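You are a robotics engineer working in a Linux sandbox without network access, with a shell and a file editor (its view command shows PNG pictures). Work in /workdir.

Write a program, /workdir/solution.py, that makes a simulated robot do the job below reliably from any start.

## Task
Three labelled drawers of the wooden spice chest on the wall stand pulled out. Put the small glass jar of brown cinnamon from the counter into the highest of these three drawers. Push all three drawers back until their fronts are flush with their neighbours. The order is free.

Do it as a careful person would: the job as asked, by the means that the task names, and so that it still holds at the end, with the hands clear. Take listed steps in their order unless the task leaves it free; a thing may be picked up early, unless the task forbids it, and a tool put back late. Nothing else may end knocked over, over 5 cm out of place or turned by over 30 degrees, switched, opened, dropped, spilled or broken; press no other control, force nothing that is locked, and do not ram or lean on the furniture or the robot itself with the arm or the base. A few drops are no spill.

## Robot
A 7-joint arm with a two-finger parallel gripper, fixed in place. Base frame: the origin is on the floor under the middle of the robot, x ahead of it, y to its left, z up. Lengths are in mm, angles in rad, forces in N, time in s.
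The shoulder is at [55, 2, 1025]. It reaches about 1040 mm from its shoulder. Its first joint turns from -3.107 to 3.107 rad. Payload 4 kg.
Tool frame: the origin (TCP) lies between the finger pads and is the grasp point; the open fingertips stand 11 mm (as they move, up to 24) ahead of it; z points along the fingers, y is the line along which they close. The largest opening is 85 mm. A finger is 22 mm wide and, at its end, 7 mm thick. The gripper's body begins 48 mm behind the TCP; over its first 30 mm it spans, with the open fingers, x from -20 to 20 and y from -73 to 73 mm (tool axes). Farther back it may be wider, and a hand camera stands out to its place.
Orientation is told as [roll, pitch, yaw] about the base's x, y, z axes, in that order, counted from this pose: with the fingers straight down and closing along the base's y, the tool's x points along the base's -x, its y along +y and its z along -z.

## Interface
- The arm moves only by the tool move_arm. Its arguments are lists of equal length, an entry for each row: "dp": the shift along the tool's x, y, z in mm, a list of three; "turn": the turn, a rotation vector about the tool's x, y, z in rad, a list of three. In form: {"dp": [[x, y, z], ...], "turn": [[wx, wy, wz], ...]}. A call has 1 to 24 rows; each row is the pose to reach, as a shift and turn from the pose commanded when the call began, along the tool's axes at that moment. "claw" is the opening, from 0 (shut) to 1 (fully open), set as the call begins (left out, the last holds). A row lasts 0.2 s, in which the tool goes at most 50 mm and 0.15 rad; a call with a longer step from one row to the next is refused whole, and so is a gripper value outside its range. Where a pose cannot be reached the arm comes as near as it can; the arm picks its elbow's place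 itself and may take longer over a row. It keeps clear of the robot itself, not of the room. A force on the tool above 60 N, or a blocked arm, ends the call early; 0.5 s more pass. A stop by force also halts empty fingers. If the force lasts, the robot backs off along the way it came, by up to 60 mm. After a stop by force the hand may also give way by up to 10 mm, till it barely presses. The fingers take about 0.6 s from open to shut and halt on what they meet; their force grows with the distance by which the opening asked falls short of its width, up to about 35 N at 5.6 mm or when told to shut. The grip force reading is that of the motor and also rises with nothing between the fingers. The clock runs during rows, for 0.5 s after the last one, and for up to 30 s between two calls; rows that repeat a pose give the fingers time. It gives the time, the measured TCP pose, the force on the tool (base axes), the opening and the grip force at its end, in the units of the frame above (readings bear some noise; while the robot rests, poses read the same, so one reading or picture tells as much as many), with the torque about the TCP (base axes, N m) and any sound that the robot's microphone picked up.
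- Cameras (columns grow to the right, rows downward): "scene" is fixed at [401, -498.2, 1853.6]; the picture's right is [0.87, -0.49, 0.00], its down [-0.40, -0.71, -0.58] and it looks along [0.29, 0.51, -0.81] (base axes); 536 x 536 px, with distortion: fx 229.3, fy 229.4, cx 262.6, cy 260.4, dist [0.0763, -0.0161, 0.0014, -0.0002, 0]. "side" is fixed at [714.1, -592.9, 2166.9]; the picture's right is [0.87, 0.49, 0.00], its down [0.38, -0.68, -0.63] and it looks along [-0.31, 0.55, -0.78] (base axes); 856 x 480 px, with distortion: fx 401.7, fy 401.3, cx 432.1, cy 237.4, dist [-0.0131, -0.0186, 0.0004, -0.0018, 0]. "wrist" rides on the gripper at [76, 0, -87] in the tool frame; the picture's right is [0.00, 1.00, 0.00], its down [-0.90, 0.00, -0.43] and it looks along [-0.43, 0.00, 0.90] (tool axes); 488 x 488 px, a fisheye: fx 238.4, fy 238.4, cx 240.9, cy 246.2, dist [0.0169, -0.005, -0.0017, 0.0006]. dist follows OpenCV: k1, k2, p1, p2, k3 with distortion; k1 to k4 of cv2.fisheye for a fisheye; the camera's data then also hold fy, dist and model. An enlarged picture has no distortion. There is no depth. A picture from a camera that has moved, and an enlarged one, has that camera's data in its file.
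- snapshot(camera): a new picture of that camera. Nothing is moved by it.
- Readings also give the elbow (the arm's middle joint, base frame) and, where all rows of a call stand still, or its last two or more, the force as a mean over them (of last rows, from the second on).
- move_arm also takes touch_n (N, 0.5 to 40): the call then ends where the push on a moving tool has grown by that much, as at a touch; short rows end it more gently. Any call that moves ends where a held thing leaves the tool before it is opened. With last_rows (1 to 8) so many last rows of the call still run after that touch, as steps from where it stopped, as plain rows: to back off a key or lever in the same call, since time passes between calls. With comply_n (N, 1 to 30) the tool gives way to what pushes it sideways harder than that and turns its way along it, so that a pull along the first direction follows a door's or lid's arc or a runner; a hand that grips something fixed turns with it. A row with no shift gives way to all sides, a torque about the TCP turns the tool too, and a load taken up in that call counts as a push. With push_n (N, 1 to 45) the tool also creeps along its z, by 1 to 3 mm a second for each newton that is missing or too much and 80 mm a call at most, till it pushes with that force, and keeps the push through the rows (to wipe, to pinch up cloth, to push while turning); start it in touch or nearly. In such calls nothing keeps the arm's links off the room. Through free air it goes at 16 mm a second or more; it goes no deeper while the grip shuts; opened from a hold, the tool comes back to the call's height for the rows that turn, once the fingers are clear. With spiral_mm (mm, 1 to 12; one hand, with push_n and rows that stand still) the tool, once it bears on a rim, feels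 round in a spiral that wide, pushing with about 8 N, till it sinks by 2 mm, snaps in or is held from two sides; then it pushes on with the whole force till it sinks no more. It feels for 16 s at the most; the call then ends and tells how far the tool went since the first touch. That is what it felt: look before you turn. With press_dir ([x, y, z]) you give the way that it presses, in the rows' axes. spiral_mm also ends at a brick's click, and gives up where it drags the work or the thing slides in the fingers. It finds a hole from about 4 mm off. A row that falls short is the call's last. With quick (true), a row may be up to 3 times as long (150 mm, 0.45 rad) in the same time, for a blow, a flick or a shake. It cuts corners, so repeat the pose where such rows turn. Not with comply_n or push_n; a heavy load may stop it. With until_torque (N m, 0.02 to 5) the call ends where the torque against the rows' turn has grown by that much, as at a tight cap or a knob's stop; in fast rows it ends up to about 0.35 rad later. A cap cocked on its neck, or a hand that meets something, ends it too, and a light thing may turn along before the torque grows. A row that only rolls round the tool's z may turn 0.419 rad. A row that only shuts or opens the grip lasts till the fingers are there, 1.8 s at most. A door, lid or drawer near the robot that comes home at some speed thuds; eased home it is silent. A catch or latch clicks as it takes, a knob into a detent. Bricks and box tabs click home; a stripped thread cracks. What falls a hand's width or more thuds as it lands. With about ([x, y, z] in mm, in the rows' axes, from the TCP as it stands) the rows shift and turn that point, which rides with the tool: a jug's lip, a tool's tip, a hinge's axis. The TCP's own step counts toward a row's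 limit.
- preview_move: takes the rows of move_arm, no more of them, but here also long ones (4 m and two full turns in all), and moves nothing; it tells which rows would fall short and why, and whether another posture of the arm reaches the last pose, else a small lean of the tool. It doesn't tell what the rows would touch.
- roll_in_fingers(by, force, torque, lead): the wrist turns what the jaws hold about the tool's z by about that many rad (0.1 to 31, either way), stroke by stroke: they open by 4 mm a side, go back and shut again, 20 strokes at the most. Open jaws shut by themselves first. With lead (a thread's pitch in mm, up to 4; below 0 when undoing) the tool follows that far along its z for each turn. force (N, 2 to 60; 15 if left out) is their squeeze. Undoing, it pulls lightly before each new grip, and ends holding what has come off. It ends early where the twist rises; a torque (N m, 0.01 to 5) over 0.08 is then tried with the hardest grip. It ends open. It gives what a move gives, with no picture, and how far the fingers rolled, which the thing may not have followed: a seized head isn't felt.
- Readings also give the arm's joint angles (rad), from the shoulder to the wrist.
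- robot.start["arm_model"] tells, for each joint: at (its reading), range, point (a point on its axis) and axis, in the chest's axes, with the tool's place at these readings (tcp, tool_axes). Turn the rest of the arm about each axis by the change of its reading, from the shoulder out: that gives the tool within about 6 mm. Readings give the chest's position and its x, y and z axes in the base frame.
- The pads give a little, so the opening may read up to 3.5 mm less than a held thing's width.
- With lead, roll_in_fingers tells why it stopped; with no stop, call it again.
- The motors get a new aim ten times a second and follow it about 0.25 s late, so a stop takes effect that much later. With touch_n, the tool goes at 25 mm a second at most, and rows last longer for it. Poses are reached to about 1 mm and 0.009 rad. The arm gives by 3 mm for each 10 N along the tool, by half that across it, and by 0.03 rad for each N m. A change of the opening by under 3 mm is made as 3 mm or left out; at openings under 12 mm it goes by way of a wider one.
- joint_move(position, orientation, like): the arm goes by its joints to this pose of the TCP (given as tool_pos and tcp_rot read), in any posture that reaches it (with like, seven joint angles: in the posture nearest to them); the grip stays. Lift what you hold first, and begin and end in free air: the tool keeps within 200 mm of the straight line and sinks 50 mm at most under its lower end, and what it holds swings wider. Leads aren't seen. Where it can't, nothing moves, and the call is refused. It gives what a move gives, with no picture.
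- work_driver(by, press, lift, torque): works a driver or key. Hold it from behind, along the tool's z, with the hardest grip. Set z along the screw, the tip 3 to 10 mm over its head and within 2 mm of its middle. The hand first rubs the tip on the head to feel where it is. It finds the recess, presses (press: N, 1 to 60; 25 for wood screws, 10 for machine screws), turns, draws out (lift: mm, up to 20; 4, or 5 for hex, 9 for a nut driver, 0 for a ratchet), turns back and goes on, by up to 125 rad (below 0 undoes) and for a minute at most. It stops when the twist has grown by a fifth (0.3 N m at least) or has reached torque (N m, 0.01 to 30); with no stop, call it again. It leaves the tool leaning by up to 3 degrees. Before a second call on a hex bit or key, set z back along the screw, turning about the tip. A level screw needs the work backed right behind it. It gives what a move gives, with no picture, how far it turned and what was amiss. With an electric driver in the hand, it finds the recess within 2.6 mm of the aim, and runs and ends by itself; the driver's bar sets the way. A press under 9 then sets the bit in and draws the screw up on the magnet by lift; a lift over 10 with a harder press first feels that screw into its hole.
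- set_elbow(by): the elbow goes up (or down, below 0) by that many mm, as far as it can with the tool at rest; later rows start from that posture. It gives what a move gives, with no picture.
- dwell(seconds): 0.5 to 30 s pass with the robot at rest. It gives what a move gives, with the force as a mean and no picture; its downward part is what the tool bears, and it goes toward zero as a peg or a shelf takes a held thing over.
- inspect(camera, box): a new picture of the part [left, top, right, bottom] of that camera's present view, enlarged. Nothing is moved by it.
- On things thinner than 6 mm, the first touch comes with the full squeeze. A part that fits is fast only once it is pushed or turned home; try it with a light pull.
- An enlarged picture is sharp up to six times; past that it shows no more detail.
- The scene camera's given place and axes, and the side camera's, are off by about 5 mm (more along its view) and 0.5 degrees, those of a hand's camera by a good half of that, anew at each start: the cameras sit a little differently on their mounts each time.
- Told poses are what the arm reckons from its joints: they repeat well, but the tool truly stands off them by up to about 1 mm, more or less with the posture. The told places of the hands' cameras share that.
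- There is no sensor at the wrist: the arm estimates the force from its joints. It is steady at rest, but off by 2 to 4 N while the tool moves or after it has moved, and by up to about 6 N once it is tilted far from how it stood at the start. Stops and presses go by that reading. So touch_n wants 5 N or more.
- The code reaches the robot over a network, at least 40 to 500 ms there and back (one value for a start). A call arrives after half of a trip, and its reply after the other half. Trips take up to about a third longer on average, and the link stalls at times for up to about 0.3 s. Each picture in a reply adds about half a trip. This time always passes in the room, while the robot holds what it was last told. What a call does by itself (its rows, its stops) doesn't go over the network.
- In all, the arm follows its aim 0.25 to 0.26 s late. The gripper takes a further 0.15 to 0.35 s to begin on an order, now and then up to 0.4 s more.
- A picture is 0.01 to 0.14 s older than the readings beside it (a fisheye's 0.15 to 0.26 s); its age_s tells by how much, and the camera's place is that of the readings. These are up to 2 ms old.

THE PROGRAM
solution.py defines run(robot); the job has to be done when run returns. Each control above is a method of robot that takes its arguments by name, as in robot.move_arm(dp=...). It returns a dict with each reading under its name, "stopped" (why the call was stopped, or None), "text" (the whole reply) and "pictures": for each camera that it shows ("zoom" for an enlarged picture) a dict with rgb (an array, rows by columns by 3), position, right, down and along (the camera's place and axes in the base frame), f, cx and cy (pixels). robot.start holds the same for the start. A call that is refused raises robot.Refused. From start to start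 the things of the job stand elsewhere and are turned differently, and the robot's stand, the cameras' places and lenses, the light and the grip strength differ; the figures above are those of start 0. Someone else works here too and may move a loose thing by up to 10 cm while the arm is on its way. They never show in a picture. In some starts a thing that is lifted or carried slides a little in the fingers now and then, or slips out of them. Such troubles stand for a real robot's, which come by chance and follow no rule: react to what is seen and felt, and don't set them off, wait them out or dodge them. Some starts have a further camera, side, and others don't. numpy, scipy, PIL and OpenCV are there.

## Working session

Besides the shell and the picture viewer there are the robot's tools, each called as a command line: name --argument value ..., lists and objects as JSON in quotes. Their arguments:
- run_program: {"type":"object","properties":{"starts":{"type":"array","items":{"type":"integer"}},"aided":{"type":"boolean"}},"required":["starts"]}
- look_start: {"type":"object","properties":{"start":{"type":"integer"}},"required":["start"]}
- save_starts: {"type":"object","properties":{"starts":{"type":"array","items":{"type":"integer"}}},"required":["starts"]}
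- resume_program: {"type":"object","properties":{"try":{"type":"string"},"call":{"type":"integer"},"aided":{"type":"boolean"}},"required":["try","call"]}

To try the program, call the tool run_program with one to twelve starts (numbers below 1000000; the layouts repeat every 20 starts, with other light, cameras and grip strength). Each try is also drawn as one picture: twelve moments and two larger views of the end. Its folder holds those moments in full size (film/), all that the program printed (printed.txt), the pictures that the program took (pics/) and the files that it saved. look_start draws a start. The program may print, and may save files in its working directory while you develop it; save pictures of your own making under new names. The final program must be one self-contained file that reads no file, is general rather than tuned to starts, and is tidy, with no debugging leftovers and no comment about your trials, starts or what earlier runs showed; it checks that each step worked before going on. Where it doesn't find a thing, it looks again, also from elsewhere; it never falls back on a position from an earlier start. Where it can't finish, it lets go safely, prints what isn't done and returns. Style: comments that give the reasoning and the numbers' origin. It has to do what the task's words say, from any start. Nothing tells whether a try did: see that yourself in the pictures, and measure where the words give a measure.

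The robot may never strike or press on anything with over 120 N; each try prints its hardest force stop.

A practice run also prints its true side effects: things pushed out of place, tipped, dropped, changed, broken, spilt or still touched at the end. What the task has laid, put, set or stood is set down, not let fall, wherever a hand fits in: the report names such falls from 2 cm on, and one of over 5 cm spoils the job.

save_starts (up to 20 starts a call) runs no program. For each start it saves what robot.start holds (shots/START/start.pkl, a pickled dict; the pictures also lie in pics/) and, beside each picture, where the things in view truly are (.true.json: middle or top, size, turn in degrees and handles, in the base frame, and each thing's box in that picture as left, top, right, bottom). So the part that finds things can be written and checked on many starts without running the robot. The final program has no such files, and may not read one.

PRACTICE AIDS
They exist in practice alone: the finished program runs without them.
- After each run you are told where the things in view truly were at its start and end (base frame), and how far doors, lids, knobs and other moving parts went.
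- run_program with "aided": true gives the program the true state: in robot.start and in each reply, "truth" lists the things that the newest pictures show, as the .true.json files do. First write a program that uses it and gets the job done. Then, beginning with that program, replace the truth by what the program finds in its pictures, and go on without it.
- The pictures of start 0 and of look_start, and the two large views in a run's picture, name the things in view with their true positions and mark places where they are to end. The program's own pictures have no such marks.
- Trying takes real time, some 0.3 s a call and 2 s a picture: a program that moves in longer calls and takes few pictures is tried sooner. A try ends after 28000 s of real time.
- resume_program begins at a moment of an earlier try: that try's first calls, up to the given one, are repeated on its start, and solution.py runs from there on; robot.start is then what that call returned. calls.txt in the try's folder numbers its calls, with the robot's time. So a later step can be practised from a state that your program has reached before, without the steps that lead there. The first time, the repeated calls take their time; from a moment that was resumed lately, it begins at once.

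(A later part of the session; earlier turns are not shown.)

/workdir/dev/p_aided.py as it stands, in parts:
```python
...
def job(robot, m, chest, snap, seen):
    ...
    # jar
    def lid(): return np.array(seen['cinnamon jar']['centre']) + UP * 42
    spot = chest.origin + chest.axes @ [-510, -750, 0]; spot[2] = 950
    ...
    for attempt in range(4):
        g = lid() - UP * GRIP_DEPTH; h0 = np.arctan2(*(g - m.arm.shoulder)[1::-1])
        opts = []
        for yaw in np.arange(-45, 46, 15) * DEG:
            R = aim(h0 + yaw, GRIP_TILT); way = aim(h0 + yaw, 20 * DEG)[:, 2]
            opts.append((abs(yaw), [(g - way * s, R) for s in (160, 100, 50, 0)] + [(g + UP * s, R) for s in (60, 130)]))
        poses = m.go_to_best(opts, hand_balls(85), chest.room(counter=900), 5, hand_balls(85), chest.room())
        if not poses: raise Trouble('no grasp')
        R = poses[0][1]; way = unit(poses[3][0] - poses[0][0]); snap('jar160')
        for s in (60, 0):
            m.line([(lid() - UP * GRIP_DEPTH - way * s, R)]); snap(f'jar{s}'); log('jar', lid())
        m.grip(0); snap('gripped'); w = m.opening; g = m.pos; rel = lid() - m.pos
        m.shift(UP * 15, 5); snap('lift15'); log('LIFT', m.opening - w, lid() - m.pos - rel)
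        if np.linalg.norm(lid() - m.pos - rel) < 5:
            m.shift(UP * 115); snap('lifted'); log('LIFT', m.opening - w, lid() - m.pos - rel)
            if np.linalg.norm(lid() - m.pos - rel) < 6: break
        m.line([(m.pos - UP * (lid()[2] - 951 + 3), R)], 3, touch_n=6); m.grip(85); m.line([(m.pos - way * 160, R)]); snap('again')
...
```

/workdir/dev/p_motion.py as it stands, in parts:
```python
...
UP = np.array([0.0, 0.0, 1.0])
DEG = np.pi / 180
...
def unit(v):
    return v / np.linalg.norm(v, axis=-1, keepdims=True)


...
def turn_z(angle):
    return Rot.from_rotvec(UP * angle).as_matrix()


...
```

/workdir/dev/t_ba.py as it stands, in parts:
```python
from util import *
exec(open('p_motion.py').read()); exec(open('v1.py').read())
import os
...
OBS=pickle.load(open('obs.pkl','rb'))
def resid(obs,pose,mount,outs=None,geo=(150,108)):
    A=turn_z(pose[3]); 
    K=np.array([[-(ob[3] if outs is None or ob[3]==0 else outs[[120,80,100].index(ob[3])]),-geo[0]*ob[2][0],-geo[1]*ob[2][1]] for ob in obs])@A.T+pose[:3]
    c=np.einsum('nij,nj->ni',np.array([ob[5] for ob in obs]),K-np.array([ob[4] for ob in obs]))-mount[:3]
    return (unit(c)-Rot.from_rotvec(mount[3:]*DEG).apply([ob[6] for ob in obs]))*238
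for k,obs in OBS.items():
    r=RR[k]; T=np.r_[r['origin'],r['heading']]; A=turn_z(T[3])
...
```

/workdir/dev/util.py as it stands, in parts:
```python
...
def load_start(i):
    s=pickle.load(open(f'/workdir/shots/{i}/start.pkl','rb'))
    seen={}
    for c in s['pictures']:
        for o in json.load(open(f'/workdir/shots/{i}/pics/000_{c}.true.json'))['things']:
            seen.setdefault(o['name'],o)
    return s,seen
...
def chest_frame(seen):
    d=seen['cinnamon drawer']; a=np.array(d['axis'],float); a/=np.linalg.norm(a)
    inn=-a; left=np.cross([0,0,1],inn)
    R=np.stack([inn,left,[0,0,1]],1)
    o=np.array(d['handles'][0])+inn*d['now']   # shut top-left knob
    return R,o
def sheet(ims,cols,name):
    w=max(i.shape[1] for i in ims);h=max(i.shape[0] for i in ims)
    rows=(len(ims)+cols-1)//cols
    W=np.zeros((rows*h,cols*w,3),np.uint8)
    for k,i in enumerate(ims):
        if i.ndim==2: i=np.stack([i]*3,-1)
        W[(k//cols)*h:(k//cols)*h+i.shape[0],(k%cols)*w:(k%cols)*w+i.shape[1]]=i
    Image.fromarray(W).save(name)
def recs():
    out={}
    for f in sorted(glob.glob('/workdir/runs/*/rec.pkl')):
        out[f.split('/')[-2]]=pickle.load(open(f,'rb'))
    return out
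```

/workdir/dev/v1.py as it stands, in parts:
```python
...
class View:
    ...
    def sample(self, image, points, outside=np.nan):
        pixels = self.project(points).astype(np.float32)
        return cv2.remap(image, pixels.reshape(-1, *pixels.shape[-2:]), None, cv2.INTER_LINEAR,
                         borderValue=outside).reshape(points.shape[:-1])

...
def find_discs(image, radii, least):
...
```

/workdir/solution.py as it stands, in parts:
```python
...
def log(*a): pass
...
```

```bash
cd /workdir/dev; cat > t_lid.py <<'E'
from util import *
exec(open('p_motion.py').read()); exec(open('v1.py').read())
src=open('t_ba.py').read(); OBS=pickle.load(open('obs.pkl','rb')); exec(src[src.index('def resid'):src.index('for k,obs in OBS.items()')])
import time
np.set_printoptions(precision=2,suppress=True,linewidth=200)
RR=recs(); rows={}; ims=[]
def lids(v,mid,reach,scales,least=0.12):
    cell=21/12
    u,w=np.meshgrid(*(np.arange(-reach,reach,cell),)*2)
    P=mid+np.stack([u,w,0*u],-1)
    gold=(v.log[...,1]+0.3*v.log[...,0])/1.3-v.log[...,2]
    flat=v.sample(gold,P)
    out=[]
    for sc,c,r,mf in find_discs(flat,12*np.array(scales),least):
        at=mid+np.r_[c*cell-reach,0]; out.append((sc,at,r*cell,mf,flat[int(c[1]),int(c[0])]))
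    return out,flat
for k,r in RR.items():
    T=np.r_[r['origin'],r['heading']]; obs=[o for o in OBS[k] if o[0]<5]
    mount=least_squares(lambda m:np.r_[resid(obs,T,m).ravel()/0.5,m[:3]/4,m[3:]/0.3],np.zeros(6),loss='soft_l1').x
    for e in r['rec']:
        t=e['tag']; j=[o for o in e['truth'] if o['name']=='cinnamon jar']
        if not j or j[0]['tilt']>10 or t not in ('counter','jar160','jar80','jar60','jar0','gripped','lift15','lift30','lifted','carried','down','back2'): continue
        v=View(e['pic']); v.position=v.position+mount[:3]@v.axes; v.axes=Rot.from_rotvec(mount[3:]*DEG).as_matrix().T@v.axes
        lid=np.array(j[0]['centre'])+UP*42
        t0=time.time(); f,flat=lids(v,lid,300 if t=='counter' else 100,(0.85,1,1.15)); dt=time.time()-t0
        good=[x for x in f if np.linalg.norm(x[1]-lid)<10]; bad=[x for x in f if np.linalg.norm(x[1]-lid)>15 and x[3]<0.1 and 17<x[2]<27]
        ray=lid-v.position; ang=np.arccos(-unit(ray)[2])/DEG; hz=unit(ray*[1,1,0])
        if good:
            sc,at,rad,mf,g=good[0]; rows.setdefault(t,[]).append([sc,g,rad,mf,(at-lid)@hz,(at-lid)@np.cross(UP,hz),ang,np.linalg.norm(ray)])
        if not good or mf>0.06 or sc<0.2: print(k,t,'weak' if good else 'MISSED',np.round(rows[t][-1],2) if good else ang); ims.append(e['pic']['rgb'])
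        for b in bad: print('   false',k,t,np.round([b[0],b[2],b[3],b[4]],2),(b[1]-lid).round())
for t,a in rows.items(): print(t,len(a)); print(np.quantile(a,[0,.5,1],axis=0))
sheet([cv2.resize(i,(330,330)) for i in ims[:18]],6,'c.png')
for i in range(40):
    s,seen=load_start(i); j=seen['cinnamon jar']['centre']; b=seen['flour bowl']; print(round(np.linalg.norm(np.subtract(j,b['centre'])[:2])-b['size'][0]/2),end=' ')
print(b)
E
python t_lid.py
```

```text
006_start0 jar160 weak [  0.28   0.52  21.57   0.09  -2.15   0.11  29.6  246.65]
   false 006_start0 jar0 [ 0.12 19.06  0.09  0.03] [-71. -54.   0.]
007_start0 jar160 weak [  0.29   0.52  21.34   0.14  -3.17   0.34  29.56 244.61]
007_start0 jar80 weak [  0.4    0.58  21.44   0.08  -1.13  -0.    22.89 169.5 ]
007_start0 down weak [  0.59   0.77  25.77   0.09  -8.71  -1.66   6.07 104.13]
007_start0 back2 weak [  0.14   0.74  22.65   0.07  -0.07  -0.31  34.53 203.88]
   false 007_start1 jar80 [ 0.16 17.24  0.09  0.3 ] [-49.  84.   0.]
007_start1 down MISSED 1.5164993362716503
007_start1 back2 weak [  0.16   0.73  24.21   0.06  -0.63   0.41  34.12 191.5 ]
007_start11 counter weak [  0.52   0.74  22.7    0.06  -4.     1.14  30.04 347.41]
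   false 007_start11 counter [ 0.17 21.47  0.1   0.66] [ 58. 103.   0.]
   false 007_start11 counter [ 0.12 21.47  0.09  0.29] [112. 170.   0.]
007_start11 down weak [  0.47   0.8   27.22   0.15  -8.74   1.54   3.38 118.18]
007_start11 back2 weak [  0.16   0.82  23.36   0.08  -1.28   0.69  31.53 211.6 ]
008_start17 counter weak [  0.35   0.69  21.24   0.08  -5.73   0.59  23.48 334.58]
   false 008_start17 counter [ 0.28 19.57  0.09  0.48] [-115.  130.    0.]
   false 008_start17 counter [ 0.13 23.74  0.09  0.26] [  77. -278.    0.]
008_start17 carried weak [  0.62   0.87  22.26   0.07  -5.73  -0.19  18.44 104.24]
008_start17 back2 weak [  0.17   0.87  23.3    0.07  -2.08   2.37  33.91 199.29]
008_start2 counter MISSED 38.702181064852105
008_start2 down weak [ 0.4   0.81 27.49  0.12 -7.52  0.68  4.3  96.53]
008_start2 back2 weak [  0.19   0.81  23.09   0.09  -1.86   1.89  34.3  193.26]
008_start24 counter MISSED 45.55550889074496
   false 008_start24 counter [ 0.4  17.04  0.08  0.87] [-284.   14.    0.]
   false 008_start24 counter [ 0.25 17.51  0.1   0.5 ] [ 2. 41.  0.]
   false 008_start24 jar0 [ 0.14 18.07  0.08  0.25] [-26. -84.   0.]
   false 008_start24 gripped [ 0.14 18.08  0.09  0.26] [-27. -84.   0.]
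   false 008_start24 lift15 [ 0.13 17.1   0.09  0.24] [-26. -77.   0.]
008_start24 back2 weak [  0.17   0.83  22.96   0.07  -1.74   1.45  34.3  199.25]
008_start26 counter MISSED 31.868491009554116
008_start26 back2 weak [  0.16   0.86  23.23   0.08  -1.16   1.32  33.59 195.86]
008_start29 counter MISSED 43.60865402539982
   false 008_start29 counter [ 0.12 25.13  0.1   0.37] [  42. -100.    0.]
008_start29 back2 weak [  0.19   0.88  23.83   0.09  -0.62   1.42  35.26 204.13]
008_start3 counter MISSED 27.60103154355123
008_start3 down weak [ 0.43  0.81 26.23  0.09 -6.81 -0.27  4.21 99.41]
008_start3 back2 weak [  0.16   0.82  23.4    0.06  -1.91   1.91  34.08 196.  ]
008_start5 counter weak [  0.56   0.83  20.81   0.09  -1.95  -1.99  34.26 368.8 ]
   false 008_start5 counter [ 0.19 18.51  0.1   0.43] [-217.  117.    0.]
008_start5 back2 weak [  0.14   0.85  22.86   0.08   0.21   0.75  34.22 198.81]
008_start7 counter weak [  0.54   0.82  21.64   0.07  -4.34  -0.57  38.39 395.43]
   false 008_start7 counter [ 0.15 23.93  0.09  0.36] [-278.   32.    0.]
008_start7 jar60 weak [  0.38   0.74  19.83   0.06  -2.85  -0.96  16.93 168.55]
   false 008_start8 jar60 [ 0.2  17.86  0.07  0.42] [-35.  62.   0.]
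008_start8 lifted weak [ 0.67  0.79 21.9   0.06 -0.88  1.09  4.94 96.78]
008_start8 back2 weak [  0.19   0.88  23.55   0.07  -0.63   1.25  35.03 195.06]
counter 9
[[  0.35   0.57  20.46   0.03  -5.73  -1.99  12.43 308.61]
 [  0.52   0.74  21.64   0.06  -3.37   0.59  24.92 336.33]
 [  0.57   0.92  22.72   0.09  -0.34   2.29  42.12 406.01]]
jar160 15
[[  0.28   0.52  21.15   0.01  -3.17  -0.75  13.45 235.31]
 [  0.44   0.72  21.48   0.04  -1.84   0.28  14.49 255.76]
 [  0.56   0.85  22.02   0.14  -0.33   1.81  30.13 263.04]]
jar80 4
[[  0.4    0.57  21.31   0.03  -1.46  -0.05  21.14 159.78]
 [  0.44   0.58  21.49   0.05  -1.29   0.07  22.66 167.18]
 [  0.5    0.69  21.58   0.08   0.4    0.84  23.04 171.42]]
jar0 14
[[  0.48   0.64  20.62   0.01  -1.64  -0.95   1.01  93.1 ]
 [  0.51   0.75  20.95   0.02  -0.35   0.64   5.09  98.64]
 [  0.67   0.89  21.24   0.03   1.15   1.66   7.04 102.22]]
gripped 14
[[  0.54   0.63  20.83   0.02  -1.35  -1.     0.43  93.36]
 [  0.61   0.75  21.4    0.04  -0.24   0.48   5.29  98.99]
 [  0.67   0.87  21.6    0.06   2.09   1.18   7.09 102.77]]
lift30 4
[[  0.54   0.61  21.05   0.01  -0.5    0.05   0.67  92.76]
 [  0.54   0.64  21.15   0.03   0.95   0.44   4.51 101.12]
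 [  0.59   0.76  21.49   0.05   1.6    1.45   5.52 125.64]]
lifted 13
[[  0.53   0.63  20.82   0.02  -1.25  -0.77   0.48  93.46]
 [  0.6    0.74  21.25   0.03   0.18   0.43   4.93  99.49]
 [  0.67   0.88  21.9    0.06   2.03   1.24   7.47 125.05]]
down 11
[[  0.4    0.77  21.99   0.04  -8.74  -1.66   3.38  96.53]
 [  0.44   0.86  22.71   0.05  -1.2   -0.27   4.85 100.76]
 [  0.59   0.95  27.49   0.15   1.14   1.54   6.25 118.18]]
back2 12
[[  0.14   0.73  22.65   0.05  -3.04  -0.31  31.53 191.5 ]
 [  0.17   0.84  23.26   0.07  -1.22   1.37  34.19 197.4 ]
 [  0.23   0.94  24.21   0.09   0.21   2.37  35.26 211.6 ]]
carried 7
[[  0.52   0.75  22.1    0.03  -6.56  -0.19  16.46  94.13]
 [  0.58   0.85  22.22   0.05  -6.43   0.27  18.44 101.03]
 [  0.62   0.87  22.31   0.07  -5.22   0.72  20.67 104.24]]
jar60 11
[[  0.38   0.68  19.83   0.01  -2.85  -0.96   9.33 154.61]
 [  0.47   0.77  21.1    0.02  -1.05   0.45  10.83 157.7 ]
 [  0.59   0.9   21.29   0.06   0.1    1.45  16.93 168.55]]
lift15 10
[[  0.5    0.72  21.03   0.02  -2.25  -0.52   3.47  96.55]
 [  0.6    0.78  21.25   0.04  -0.35   0.17   5.    99.62]
 [  0.69   0.87  22.91   0.06   0.85   0.93   7.92 109.19]]Traceback (most recent call last):
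  File "/workdir/dev/t_lid.py", line 35, in <module>
    s,seen=load_start(i); j=seen['cinnamon jar']['centre']; b=seen['flour bowl']; print(round(np.linalg.norm(np.subtract(j,b['centre'])[:2])-b['size'][0]/2),end=' ')
                                                              ~~~~^^^^^^^^^^^^^^
KeyError: 'flour bowl'
```

View /workdir/dev/c.png

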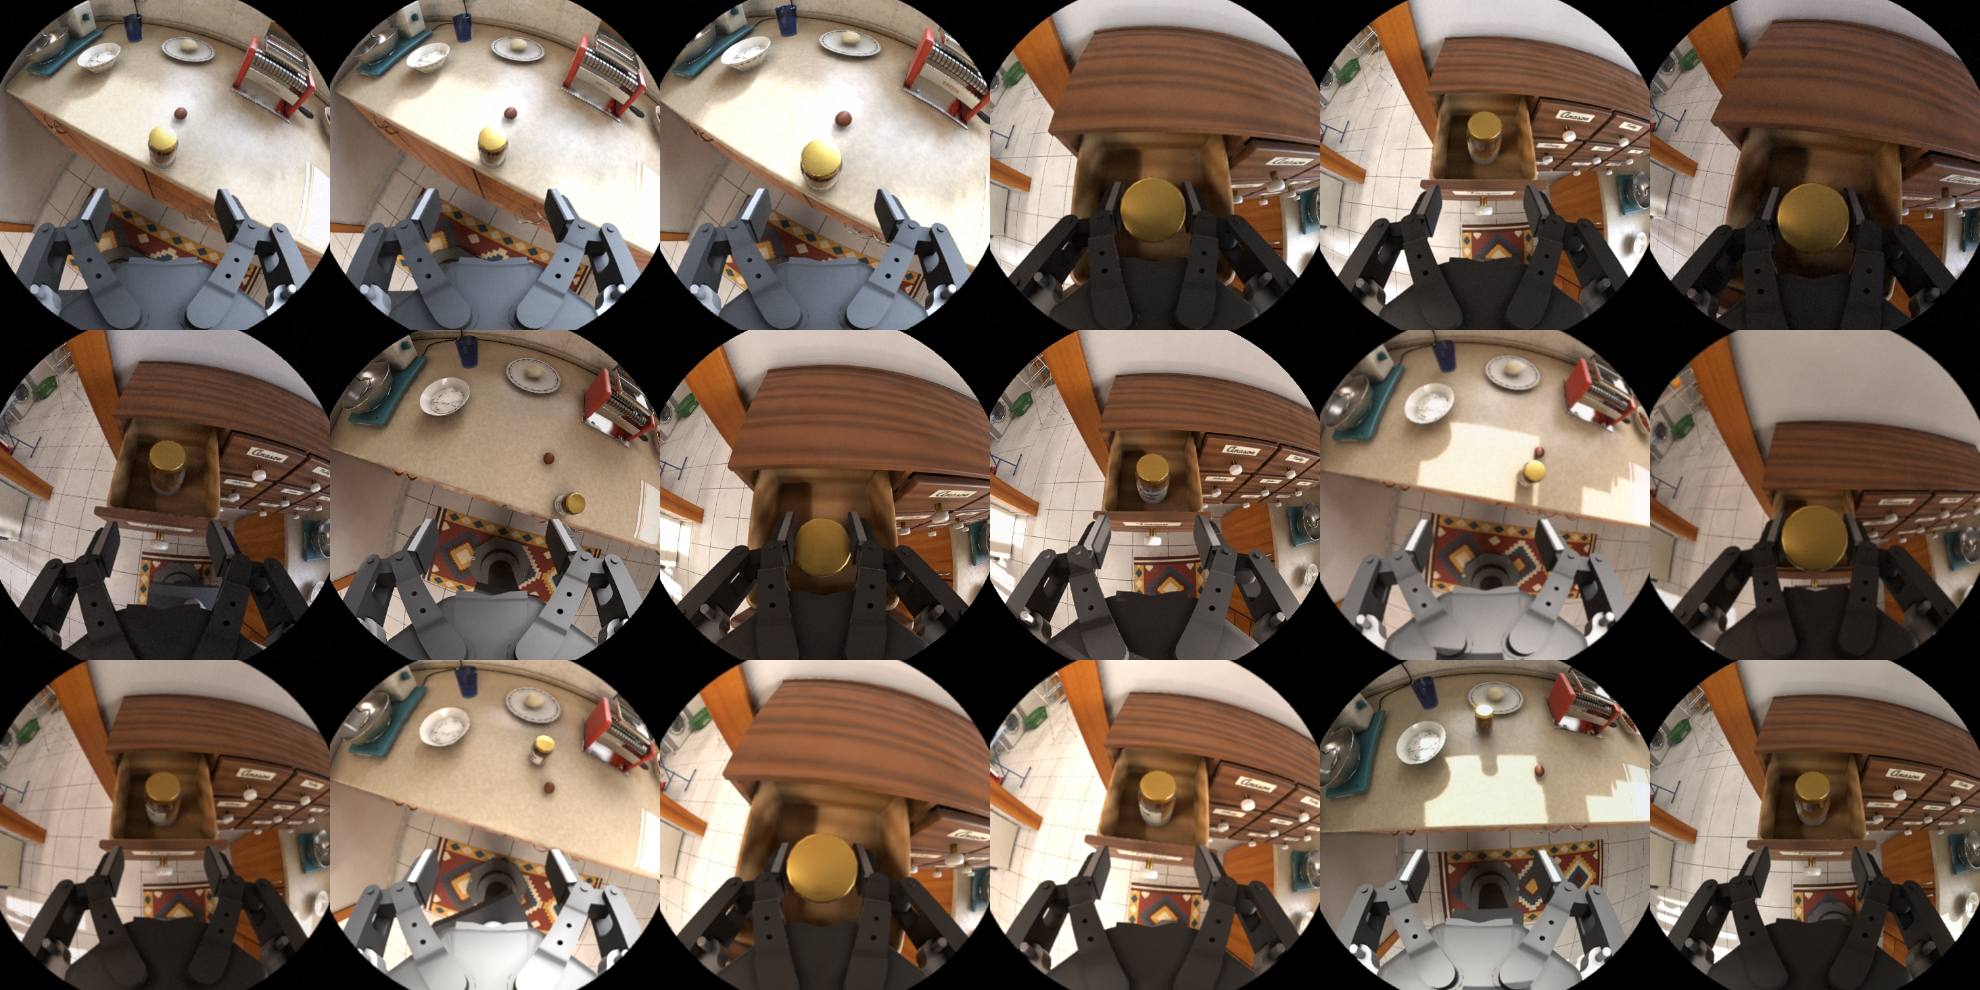

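```bash
cd /workdir/dev; python - <<'E'
s=open('t_lid.py').read()
s=s.replace("gold=(v.log[...,1]+0.3*v.log[...,0])/1.3-v.log[...,2]","r,g,b=np.moveaxis(v.log,-1,0); gold=g-b-0.7*np.maximum(r-g,0)+W*g")
s=s.replace("rows={};","rows={}; import sys; W=float(sys.argv[1]);")
s=s.replace("('counter','jar160'","('jar160'")
s=s[:s.index("sheet([cv2")]
s=s.replace("mf>0.06 or sc<0.2","mf>0.075 or sc<0.16").replace("[0,.5,1]","[0,1]")
open('t_lid.py','w').write(s)
E
python t_lid.py 0; echo; echo W; python t_lid.py 0.3 | grep -A2 -E "^(down|back2|carried)|MISS.*back2"
cat > t_blob.py <<'E'
from util import *
exec(open('p_motion.py').read()); exec(open('v1.py').read())
def blobs(v,o,A):
    x,y=np.meshgrid(np.arange(-1100,0,4.),np.arange(-1150,-590,4.))
    P=np.stack([x,y,0*x+945-1296],-1)@A.T+o
    r,g,b=np.moveaxis(v.log,-1,0); flat=v.sample(g-b-0.7*np.maximum(r-g,0),P)
    foot=v.position+(P-v.position)*(v.position[2]-867)/(v.position[2]-945)
    on=((foot-o)@A)[...,1]<-600
    flat=np.where(on,np.nan_to_num(flat-np.nanmedian(flat)),0).astype(np.float32)
    sm=cv2.GaussianBlur(flat,(0,0),1.5)
    pk=np.argwhere((sm==cv2.dilate(sm,np.ones((21,21))))&(sm>0.05))
    return sorted([(sm[tuple(i)],P[tuple(i)]) for i in pk],key=lambda a:-a[0])
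def rep(name,v,o,A,lid):
    f=blobs(v,o,A); print(name,[(round(float(s),2),int(np.linalg.norm((p-lid)[:2]))) for s,p in f[:3]])
for k,r in recs().items():
    for e in r['rec']:
        if e['tag']=='counter':
            j=[o for o in e['truth'] if o['name']=='cinnamon jar'][0]; rep(k,View(e['pic']),r['origin'],turn_z(r['heading']),np.array(j['centre']))
for i in range(40):
    s,seen=load_start(i); A,o=chest_frame(seen); T=json.load(open(f'../shots/{i}/pics/000_wrist.true.json'))['things']
    if any(t['name']=='cinnamon jar' for t in T): rep(i,View(s['pictures']['wrist']),o,A,np.array(seen['cinnamon jar']['centre']))
d=[]
for i in range(40):
    s,seen=load_start(i); A,o=chest_frame(seen)
    if 'flour bowl' in seen: b=seen['flour bowl']; d.append(round(np.linalg.norm(np.subtract(seen['cinnamon jar']['centre'],b['centre'])[:2])-b['size'][0]/2)); bb=(np.array(b['centre'])-o)@A,b
print(sorted(d),bb)
E
python t_blob.py
```

```text
007_start0 jar160 weak [  0.33   0.44  20.88   0.13  -3.21   0.42  29.56 244.61]

W
006_start0 [(0.44, 5), (0.12, 459), (0.12, 451)]
007_start0 [(0.43, 1), (0.12, 516), (0.12, 451)]
007_start1 [(0.41, 3), (0.13, 402), (0.11, 475)]
007_start11 [(0.45, 2), (0.09, 657), (0.08, 357)]
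008_start13 [(0.51, 6), (0.08, 206), (0.07, 420)]
008_start17 [(0.43, 7), (0.09, 281), (0.08, 397)]
008_start2 [(0.38, 2), (0.08, 147), (0.08, 461)]
008_start24 [(0.35, 28), (0.09, 61), (0.08, 204)]
008_start26 [(0.37, 20), (0.13, 479), (0.11, 310)]
008_start29 [(0.39, 22), (0.11, 445), (0.1, 257)]
008_start3 [(0.33, 16), (0.09, 364), (0.09, 393)]
008_start5 [(0.46, 4), (0.08, 384), (0.08, 436)]
008_start7 [(0.47, 16), (0.1, 510), (0.1, 483)]
008_start8 [(0.45, 1), (0.1, 494), (0.09, 489)]
0 [(0.33, 26), (0.19, 364), (0.17, 518)]
1 [(0.1, 454), (0.09, 445), (0.07, 353)]
2 [(0.42, 6), (0.1, 142), (0.1, 509)]
3 [(0.1, 449), (0.1, 401), (0.09, 364)]
4 []
5 [(0.3, 25), (0.11, 274), (0.08, 255)]
6 [(0.28, 27), (0.25, 36), (0.15, 103)]
7 [(0.48, 18), (0.16, 332), (0.15, 432)]
8 []
9 [(0.08, 556), (0.07, 571), (0.07, 508)]
10 [(0.07, 499), (0.07, 451), (0.07, 461)]
11 [(0.07, 652), (0.05, 551)]
12 [(0.36, 24), (0.14, 215), (0.13, 332)]
13 [(0.07, 243), (0.05, 222)]
14 [(0.08, 612), (0.07, 562), (0.06, 522)]
15 [(0.05, 527), (0.05, 474)]
16 []
17 []
18 []
19 [(0.07, 473), (0.06, 555)]
20 [(0.42, 22), (0.15, 539), (0.14, 289)]
21 [(0.12, 432), (0.09, 343), (0.08, 427)]
22 [(0.43, 23), (0.11, 136), (0.11, 242)]
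23 [(0.09, 417), (0.06, 445), (0.06, 368)]
24 [(0.09, 508), (0.07, 535)]
25 [(0.4, 27), (0.11, 311), (0.08, 267)]
26 [(0.34, 11), (0.15, 245), (0.14, 311)]
27 [(0.47, 9), (0.16, 503), (0.15, 450)]
28 []
29 [(0.12, 573), (0.1, 583), (0.1, 522)]
30 []
31 [(0.08, 547), (0.07, 684), (0.06, 628)]
32 [(0.36, 28), (0.15, 217), (0.15, 219)]
33 [(0.08, 153), (0.07, 241)]
34 [(0.07, 611), (0.06, 546)]
35 [(0.08, 454), (0.07, 536), (0.06, 544)]
36 []
37 []
38 []
39 [(0.05, 471), (0.05, 499)]
[194, 194] (array([-351.93102423, -823.0722933 , -402.        ]), {'name': 'flour bowl', 'centre': [670.0, -175.0, 894.0], 'size': [134.0, 136.0, 55.0], 'yaw': 135.0, 'tilt': 0, 'foot_top_z': [867.0, 922.0], 'box': [336, 347, 374, 387]})Traceback (most recent call last):
  File "/workdir/dev/t_lid.py", line 25, in <module>
    t0=time.time(); f,flat=lids(v,lid,300 if t=='counter' else 100,(0.85,1,1.15)); dt=time.time()-t0
                           ~~~~^^^^^^^^^^^^^^^^^^^^^^^^^^^^^^^^^^^^^^^^^^^^^^^^^^
  File "/workdir/dev/t_lid.py", line 15, in lids
    at=mid+np.r_[c*cell-reach,0]; out.append((sc,at,r*cell,mf,flat[int(c[1]),int(c[0])]))
                                                              ~~~~^^^^^^^^^^^^^^^^^^^^^
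IndexError: index 117 is out of bounds for axis 1 with size 115
Traceback (most recent call last):
  File "/workdir/dev/t_lid.py", line 25, in <module>
    t0=time.time(); f,flat=lids(v,lid,300 if t=='counter' else 100,(0.85,1,1.15)); dt=time.time()-t0
                           ~~~~^^^^^^^^^^^^^^^^^^^^^^^^^^^^^^^^^^^^^^^^^^^^^^^^^^
  File "/workdir/dev/t_lid.py", line 15, in lids
    at=mid+np.r_[c*cell-reach,0]; out.append((sc,at,r*cell,mf,flat[int(c[1]),int(c[0])]))
                                                              ~~~~^^^^^^^^^^^^^^^^^^^^^
IndexError: index 123 is out of bounds for axis 0 with size 115
/workdir/dev/t_blob.py:9: RuntimeWarning: All-NaN slice encountered
  flat=np.where(on,np.nan_to_num(flat-np.nanmedian(flat)),0).astype(np.float32)
```

```bash
cd /workdir/dev; python - <<'E'
s=open('t_lid.py').read()
s=s.replace("flat[int(c[1]),int(c[0])]","flat[int(np.clip(c[1],0,len(flat)-1)),int(np.clip(c[0],0,len(flat)-1))]")
open('t_lid.py','w').write(s)
from util import *
for i in range(20):
    s,seen=load_start(i); A,o=chest_frame(seen); j=(np.array(seen['cinnamon jar']['centre'])-o)@A
    print(j[:2].round(), round(np.hypot(j[0]+352,j[1]+823)-68),end=' | ')
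E
echo; python t_lid.py 0; echo; echo W; python t_lid.py 0.3 | grep -A2 -E "^(down|back2|carried)|MISS.*back2"
```

```text
[-677. -635.] 308 | [-466. -693.] 105 | [-613. -820.] 193 | [-481. -738.] 86 | [-520. -885.] 111 | [-299. -654.] 109 | [-574. -769.] 160 | [-328. -646.] 110 | [-465. -641.] 146 | [-598. -855.] 180 | [-535. -737.] 134 | [-726. -644.] 347 | [-597. -789.] 179 | [-290. -640.] 125 | [-645. -837.] 225 | [-611. -688.] 224 | [-535. -775.] 121 | [-634. -673.] 251 | [-370. -696.] 60 | [-602. -775.] 187 | 
007_start0 jar160 weak [  0.33   0.44  20.88   0.13  -3.21   0.42  29.56 244.61]
jar160 15
[[  0.3    0.41  20.88   0.01  -3.21  -1.04  13.45 235.31]
 [  0.45   0.58  21.91   0.13  -0.21   1.81  30.13 263.04]]
jar80 4
[[  0.37   0.43  21.15   0.02  -1.21  -0.15  21.14 159.78]
 [  0.42   0.48  21.4    0.04   0.7    0.95  23.04 171.42]]
jar0 14
[[  0.39   0.45  20.5    0.01  -1.58  -0.96   1.01  93.1 ]
 [  0.49   0.6   21.12   0.03   1.18   1.61   7.04 102.22]]
gripped 14
[[  0.41   0.44  20.92   0.02  -1.4   -0.99   0.43  93.36]
 [  0.52   0.64  21.44   0.05   2.09   1.06   7.09 102.77]]
lift30 4
[[  0.43   0.42  21.01   0.01  -0.3   -0.12   0.67  92.76]
 [  0.48   0.53  21.37   0.04   1.67   1.54   5.52 125.64]]
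lifted 13
[[  0.44   0.45  20.76   0.02  -1.49  -0.81   0.48  93.46]
 [  0.52   0.6   21.45   0.05   2.07   1.17   7.47 125.05]]
down 12
[[  0.37   0.48  21.35   0.02  -2.51  -0.44   1.52  94.86]
 [  0.49   0.66  22.02   0.04   0.78   1.16   6.25 118.18]]
back2 12
[[  0.24   0.47  22.66   0.03  -2.92  -0.8   31.53 191.5 ]
 [  0.29   0.61  23.26   0.06  -0.34   2.01  35.26 211.6 ]]
carried 7
[[  0.44   0.54  21.68   0.02  -6.67  -0.19  16.46  94.13]
 [  0.51   0.6   21.88   0.03  -5.68   0.67  20.67 104.24]]
jar60 11
[[  0.32   0.49  19.66   0.01  -2.16  -0.59   9.33 154.61]
 [  0.51   0.59  21.24   0.07   0.24   1.43  16.93 168.55]]
lift15 10
[[  0.44   0.5   20.91   0.02  -2.    -0.57   3.47  96.55]
 [  0.52   0.62  21.43   0.05   0.83   0.96   7.92 109.19]]

W
down 12
[[  0.55   1.82  21.41   0.02  -2.65  -0.74   1.52  94.86]
 [  0.66   2.    21.73   0.03   0.69   0.98   6.25 118.18]]
back2 12
[[  0.44   1.86  22.45   0.02  -2.8   -1.51  31.53 191.5 ]
 [  0.5    2.    22.94   0.04  -1.1    1.51  35.26 211.6 ]]
carried 7
[[  0.51   1.86  21.57   0.02  -6.73  -0.33  16.46  94.13]
 [  0.62   1.97  21.93   0.03  -5.78   0.57  20.67 104.24]]
```

```bash
cd /workdir/dev; python - <<'E'
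from util import *
from collections import Counter
C=Counter()
for i in range(40):
    s,seen=load_start(i); R=Rot.from_euler('xyz',s['tcp_rot']).as_matrix()@np.diag([-1,1,-1])
    for c,p in s['pictures'].items():
        key=(c,p['rgb'].shape,p.get('model'),len(p.get('dist',[])))
        if c=='wrist': key+=(p['f'],tuple((R.T@(p['position']-np.array(s['tool_pos']))).round()+0),tuple((R.T@p['along']).round(2)+0))
        C[key]+=1
for k,v in C.items(): print(v,k)
print(sorted(round(load_start(i)[0]['pictures']['scene']['f']) for i in range(40)))
E
cat fake.py | head -60
```

```text
40 ('scene', (536, 536, 3), 'radial', 5)
6 ('wrist', (488, 488, 3), 'fisheye', 4, 238.4, (np.float64(77.0), np.float64(-1.0), np.float64(-86.0)), (np.float64(-0.43), np.float64(0.0), np.float64(0.9)))
40 ('side', (480, 856, 3), 'radial', 5)
8 ('wrist', (488, 488, 3), 'fisheye', 4, 238.4, (np.float64(77.0), np.float64(0.0), np.float64(-86.0)), (np.float64(-0.43), np.float64(0.0), np.float64(0.9)))
6 ('wrist', (488, 488, 3), 'fisheye', 4, 238.4, (np.float64(76.0), np.float64(0.0), np.float64(-86.0)), (np.float64(-0.43), np.float64(0.0), np.float64(0.9)))
8 ('wrist', (488, 488, 3), 'fisheye', 4, 238.4, (np.float64(76.0), np.float64(-1.0), np.float64(-86.0)), (np.float64(-0.43), np.float64(0.0), np.float64(0.9)))
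1 ('wrist', (488, 488, 3), 'fisheye', 4, 238.4, (np.float64(76.0), np.float64(0.0), np.float64(-84.0)), (np.float64(-0.43), np.float64(0.0), np.float64(0.9)))
4 ('wrist', (488, 488, 3), 'fisheye', 4, 238.4, (np.float64(75.0), np.float64(0.0), np.float64(-86.0)), (np.float64(-0.43), np.float64(0.0), np.float64(0.9)))
2 ('wrist', (488, 488, 3), 'fisheye', 4, 238.4, (np.float64(76.0), np.float64(1.0), np.float64(-87.0)), (np.float64(-0.43), np.float64(0.0), np.float64(0.9)))
4 ('wrist', (488, 488, 3), 'fisheye', 4, 238.4, (np.float64(76.0), np.float64(1.0), np.float64(-86.0)), (np.float64(-0.43), np.float64(0.0), np.float64(0.9)))
1 ('wrist', (488, 488, 3), 'fisheye', 4, 238.4, (np.float64(77.0), np.float64(0.0), np.float64(-87.0)), (np.float64(-0.43), np.float64(0.0), np.float64(0.9)))
[180, 182, 186, 186, 186, 191, 193, 195, 196, 196, 196, 197, 198, 199, 202, 202, 206, 209, 209, 209, 212, 212, 214, 215, 219, 219, 220, 221, 229, 229, 231, 232, 233, 237, 247, 251, 252, 253, 254, 259]
import util, sys, time, io, contextlib, os
import numpy as np
def make(ns,i):
    s,seen=util.load_start(i); s=dict(s); s['truth']=list(seen.values())
    arm=ns['Arm'](s); Rot=ns['Rot']; FD=ns['FINGERS_DOWN']
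    class F:
        class Refused(Exception): pass
        start=s; q=np.array(s['joint angles']); w=85; t=0; trace=[]
        def rep(self):
            _,_,p,R=arm.forward(self.q)
            return {'time':self.t,'joint angles':self.q.tolist(),'tool_pos':p[0].tolist(),'tcp_rot':Rot.from_matrix(R[0]@FD).as_euler('xyz').tolist(),'contact_force':[0,0,0],'grip_width':self.w,'stopped':None}
        def joint_move(self,position,orientation,like):
            self.t+=1+np.abs(like-self.q).max()*1.5; self.q=np.array(like); return self.rep()
        def move_arm(self,dp,turn,claw=None,touch_n=None):
            _,_,p,R=arm.forward(self.q)
            if touch_n: dp=dp[:len(dp)//2+1]
            for d,t in zip(dp,turn):
                q,ok=arm.follow(self.q[None],p[0]+R[0]@d,R[0]@Rot.from_rotvec(t).as_matrix()); self.q=q[0]
                if not ok[0] or arm.slack(self.q)<0: print('FAKE: short',self.q)
            if claw is not None: self.w=claw*85
            self.t+=0.5+0.2*len(dp); return self.rep()
        def snapshot(self,camera): return {'pictures':{camera:None},'truth':[]}
        def inspect(self,camera,box): return {'pictures':{'zoom':None}}
    return F()
if __name__=='__main__':
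    ns={}; exec(open('p_motion.py').read()+open('p_aided.py').read(),ns)
    for i in map(int,sys.argv[1:]):
        f=make(ns,i); b=io.StringIO(); t=time.time()
        try:
            with contextlib.redirect_stdout(b): ns['run'](f)
            e='ok'
        except ns['Trouble'] as x: e=x
        L=b.getvalue().splitlines()
        print(i,e,round(f.t),'cpu',round(time.time()-t),'|',' '.join(l.replace('np.float64','') for l in L if l.startswith(('gap','look','push','place','FAKE')))[:400])
        print('     ',[(l.split()[1], *[round(float(v),1) for v in __import__('re').findall(r'64\((-?[\d.]+)',l)[1:]]) for l in L if l.startswith('ranked')],[tuple(l.split()[2:4]) for l in L if l.startswith('route')])
```

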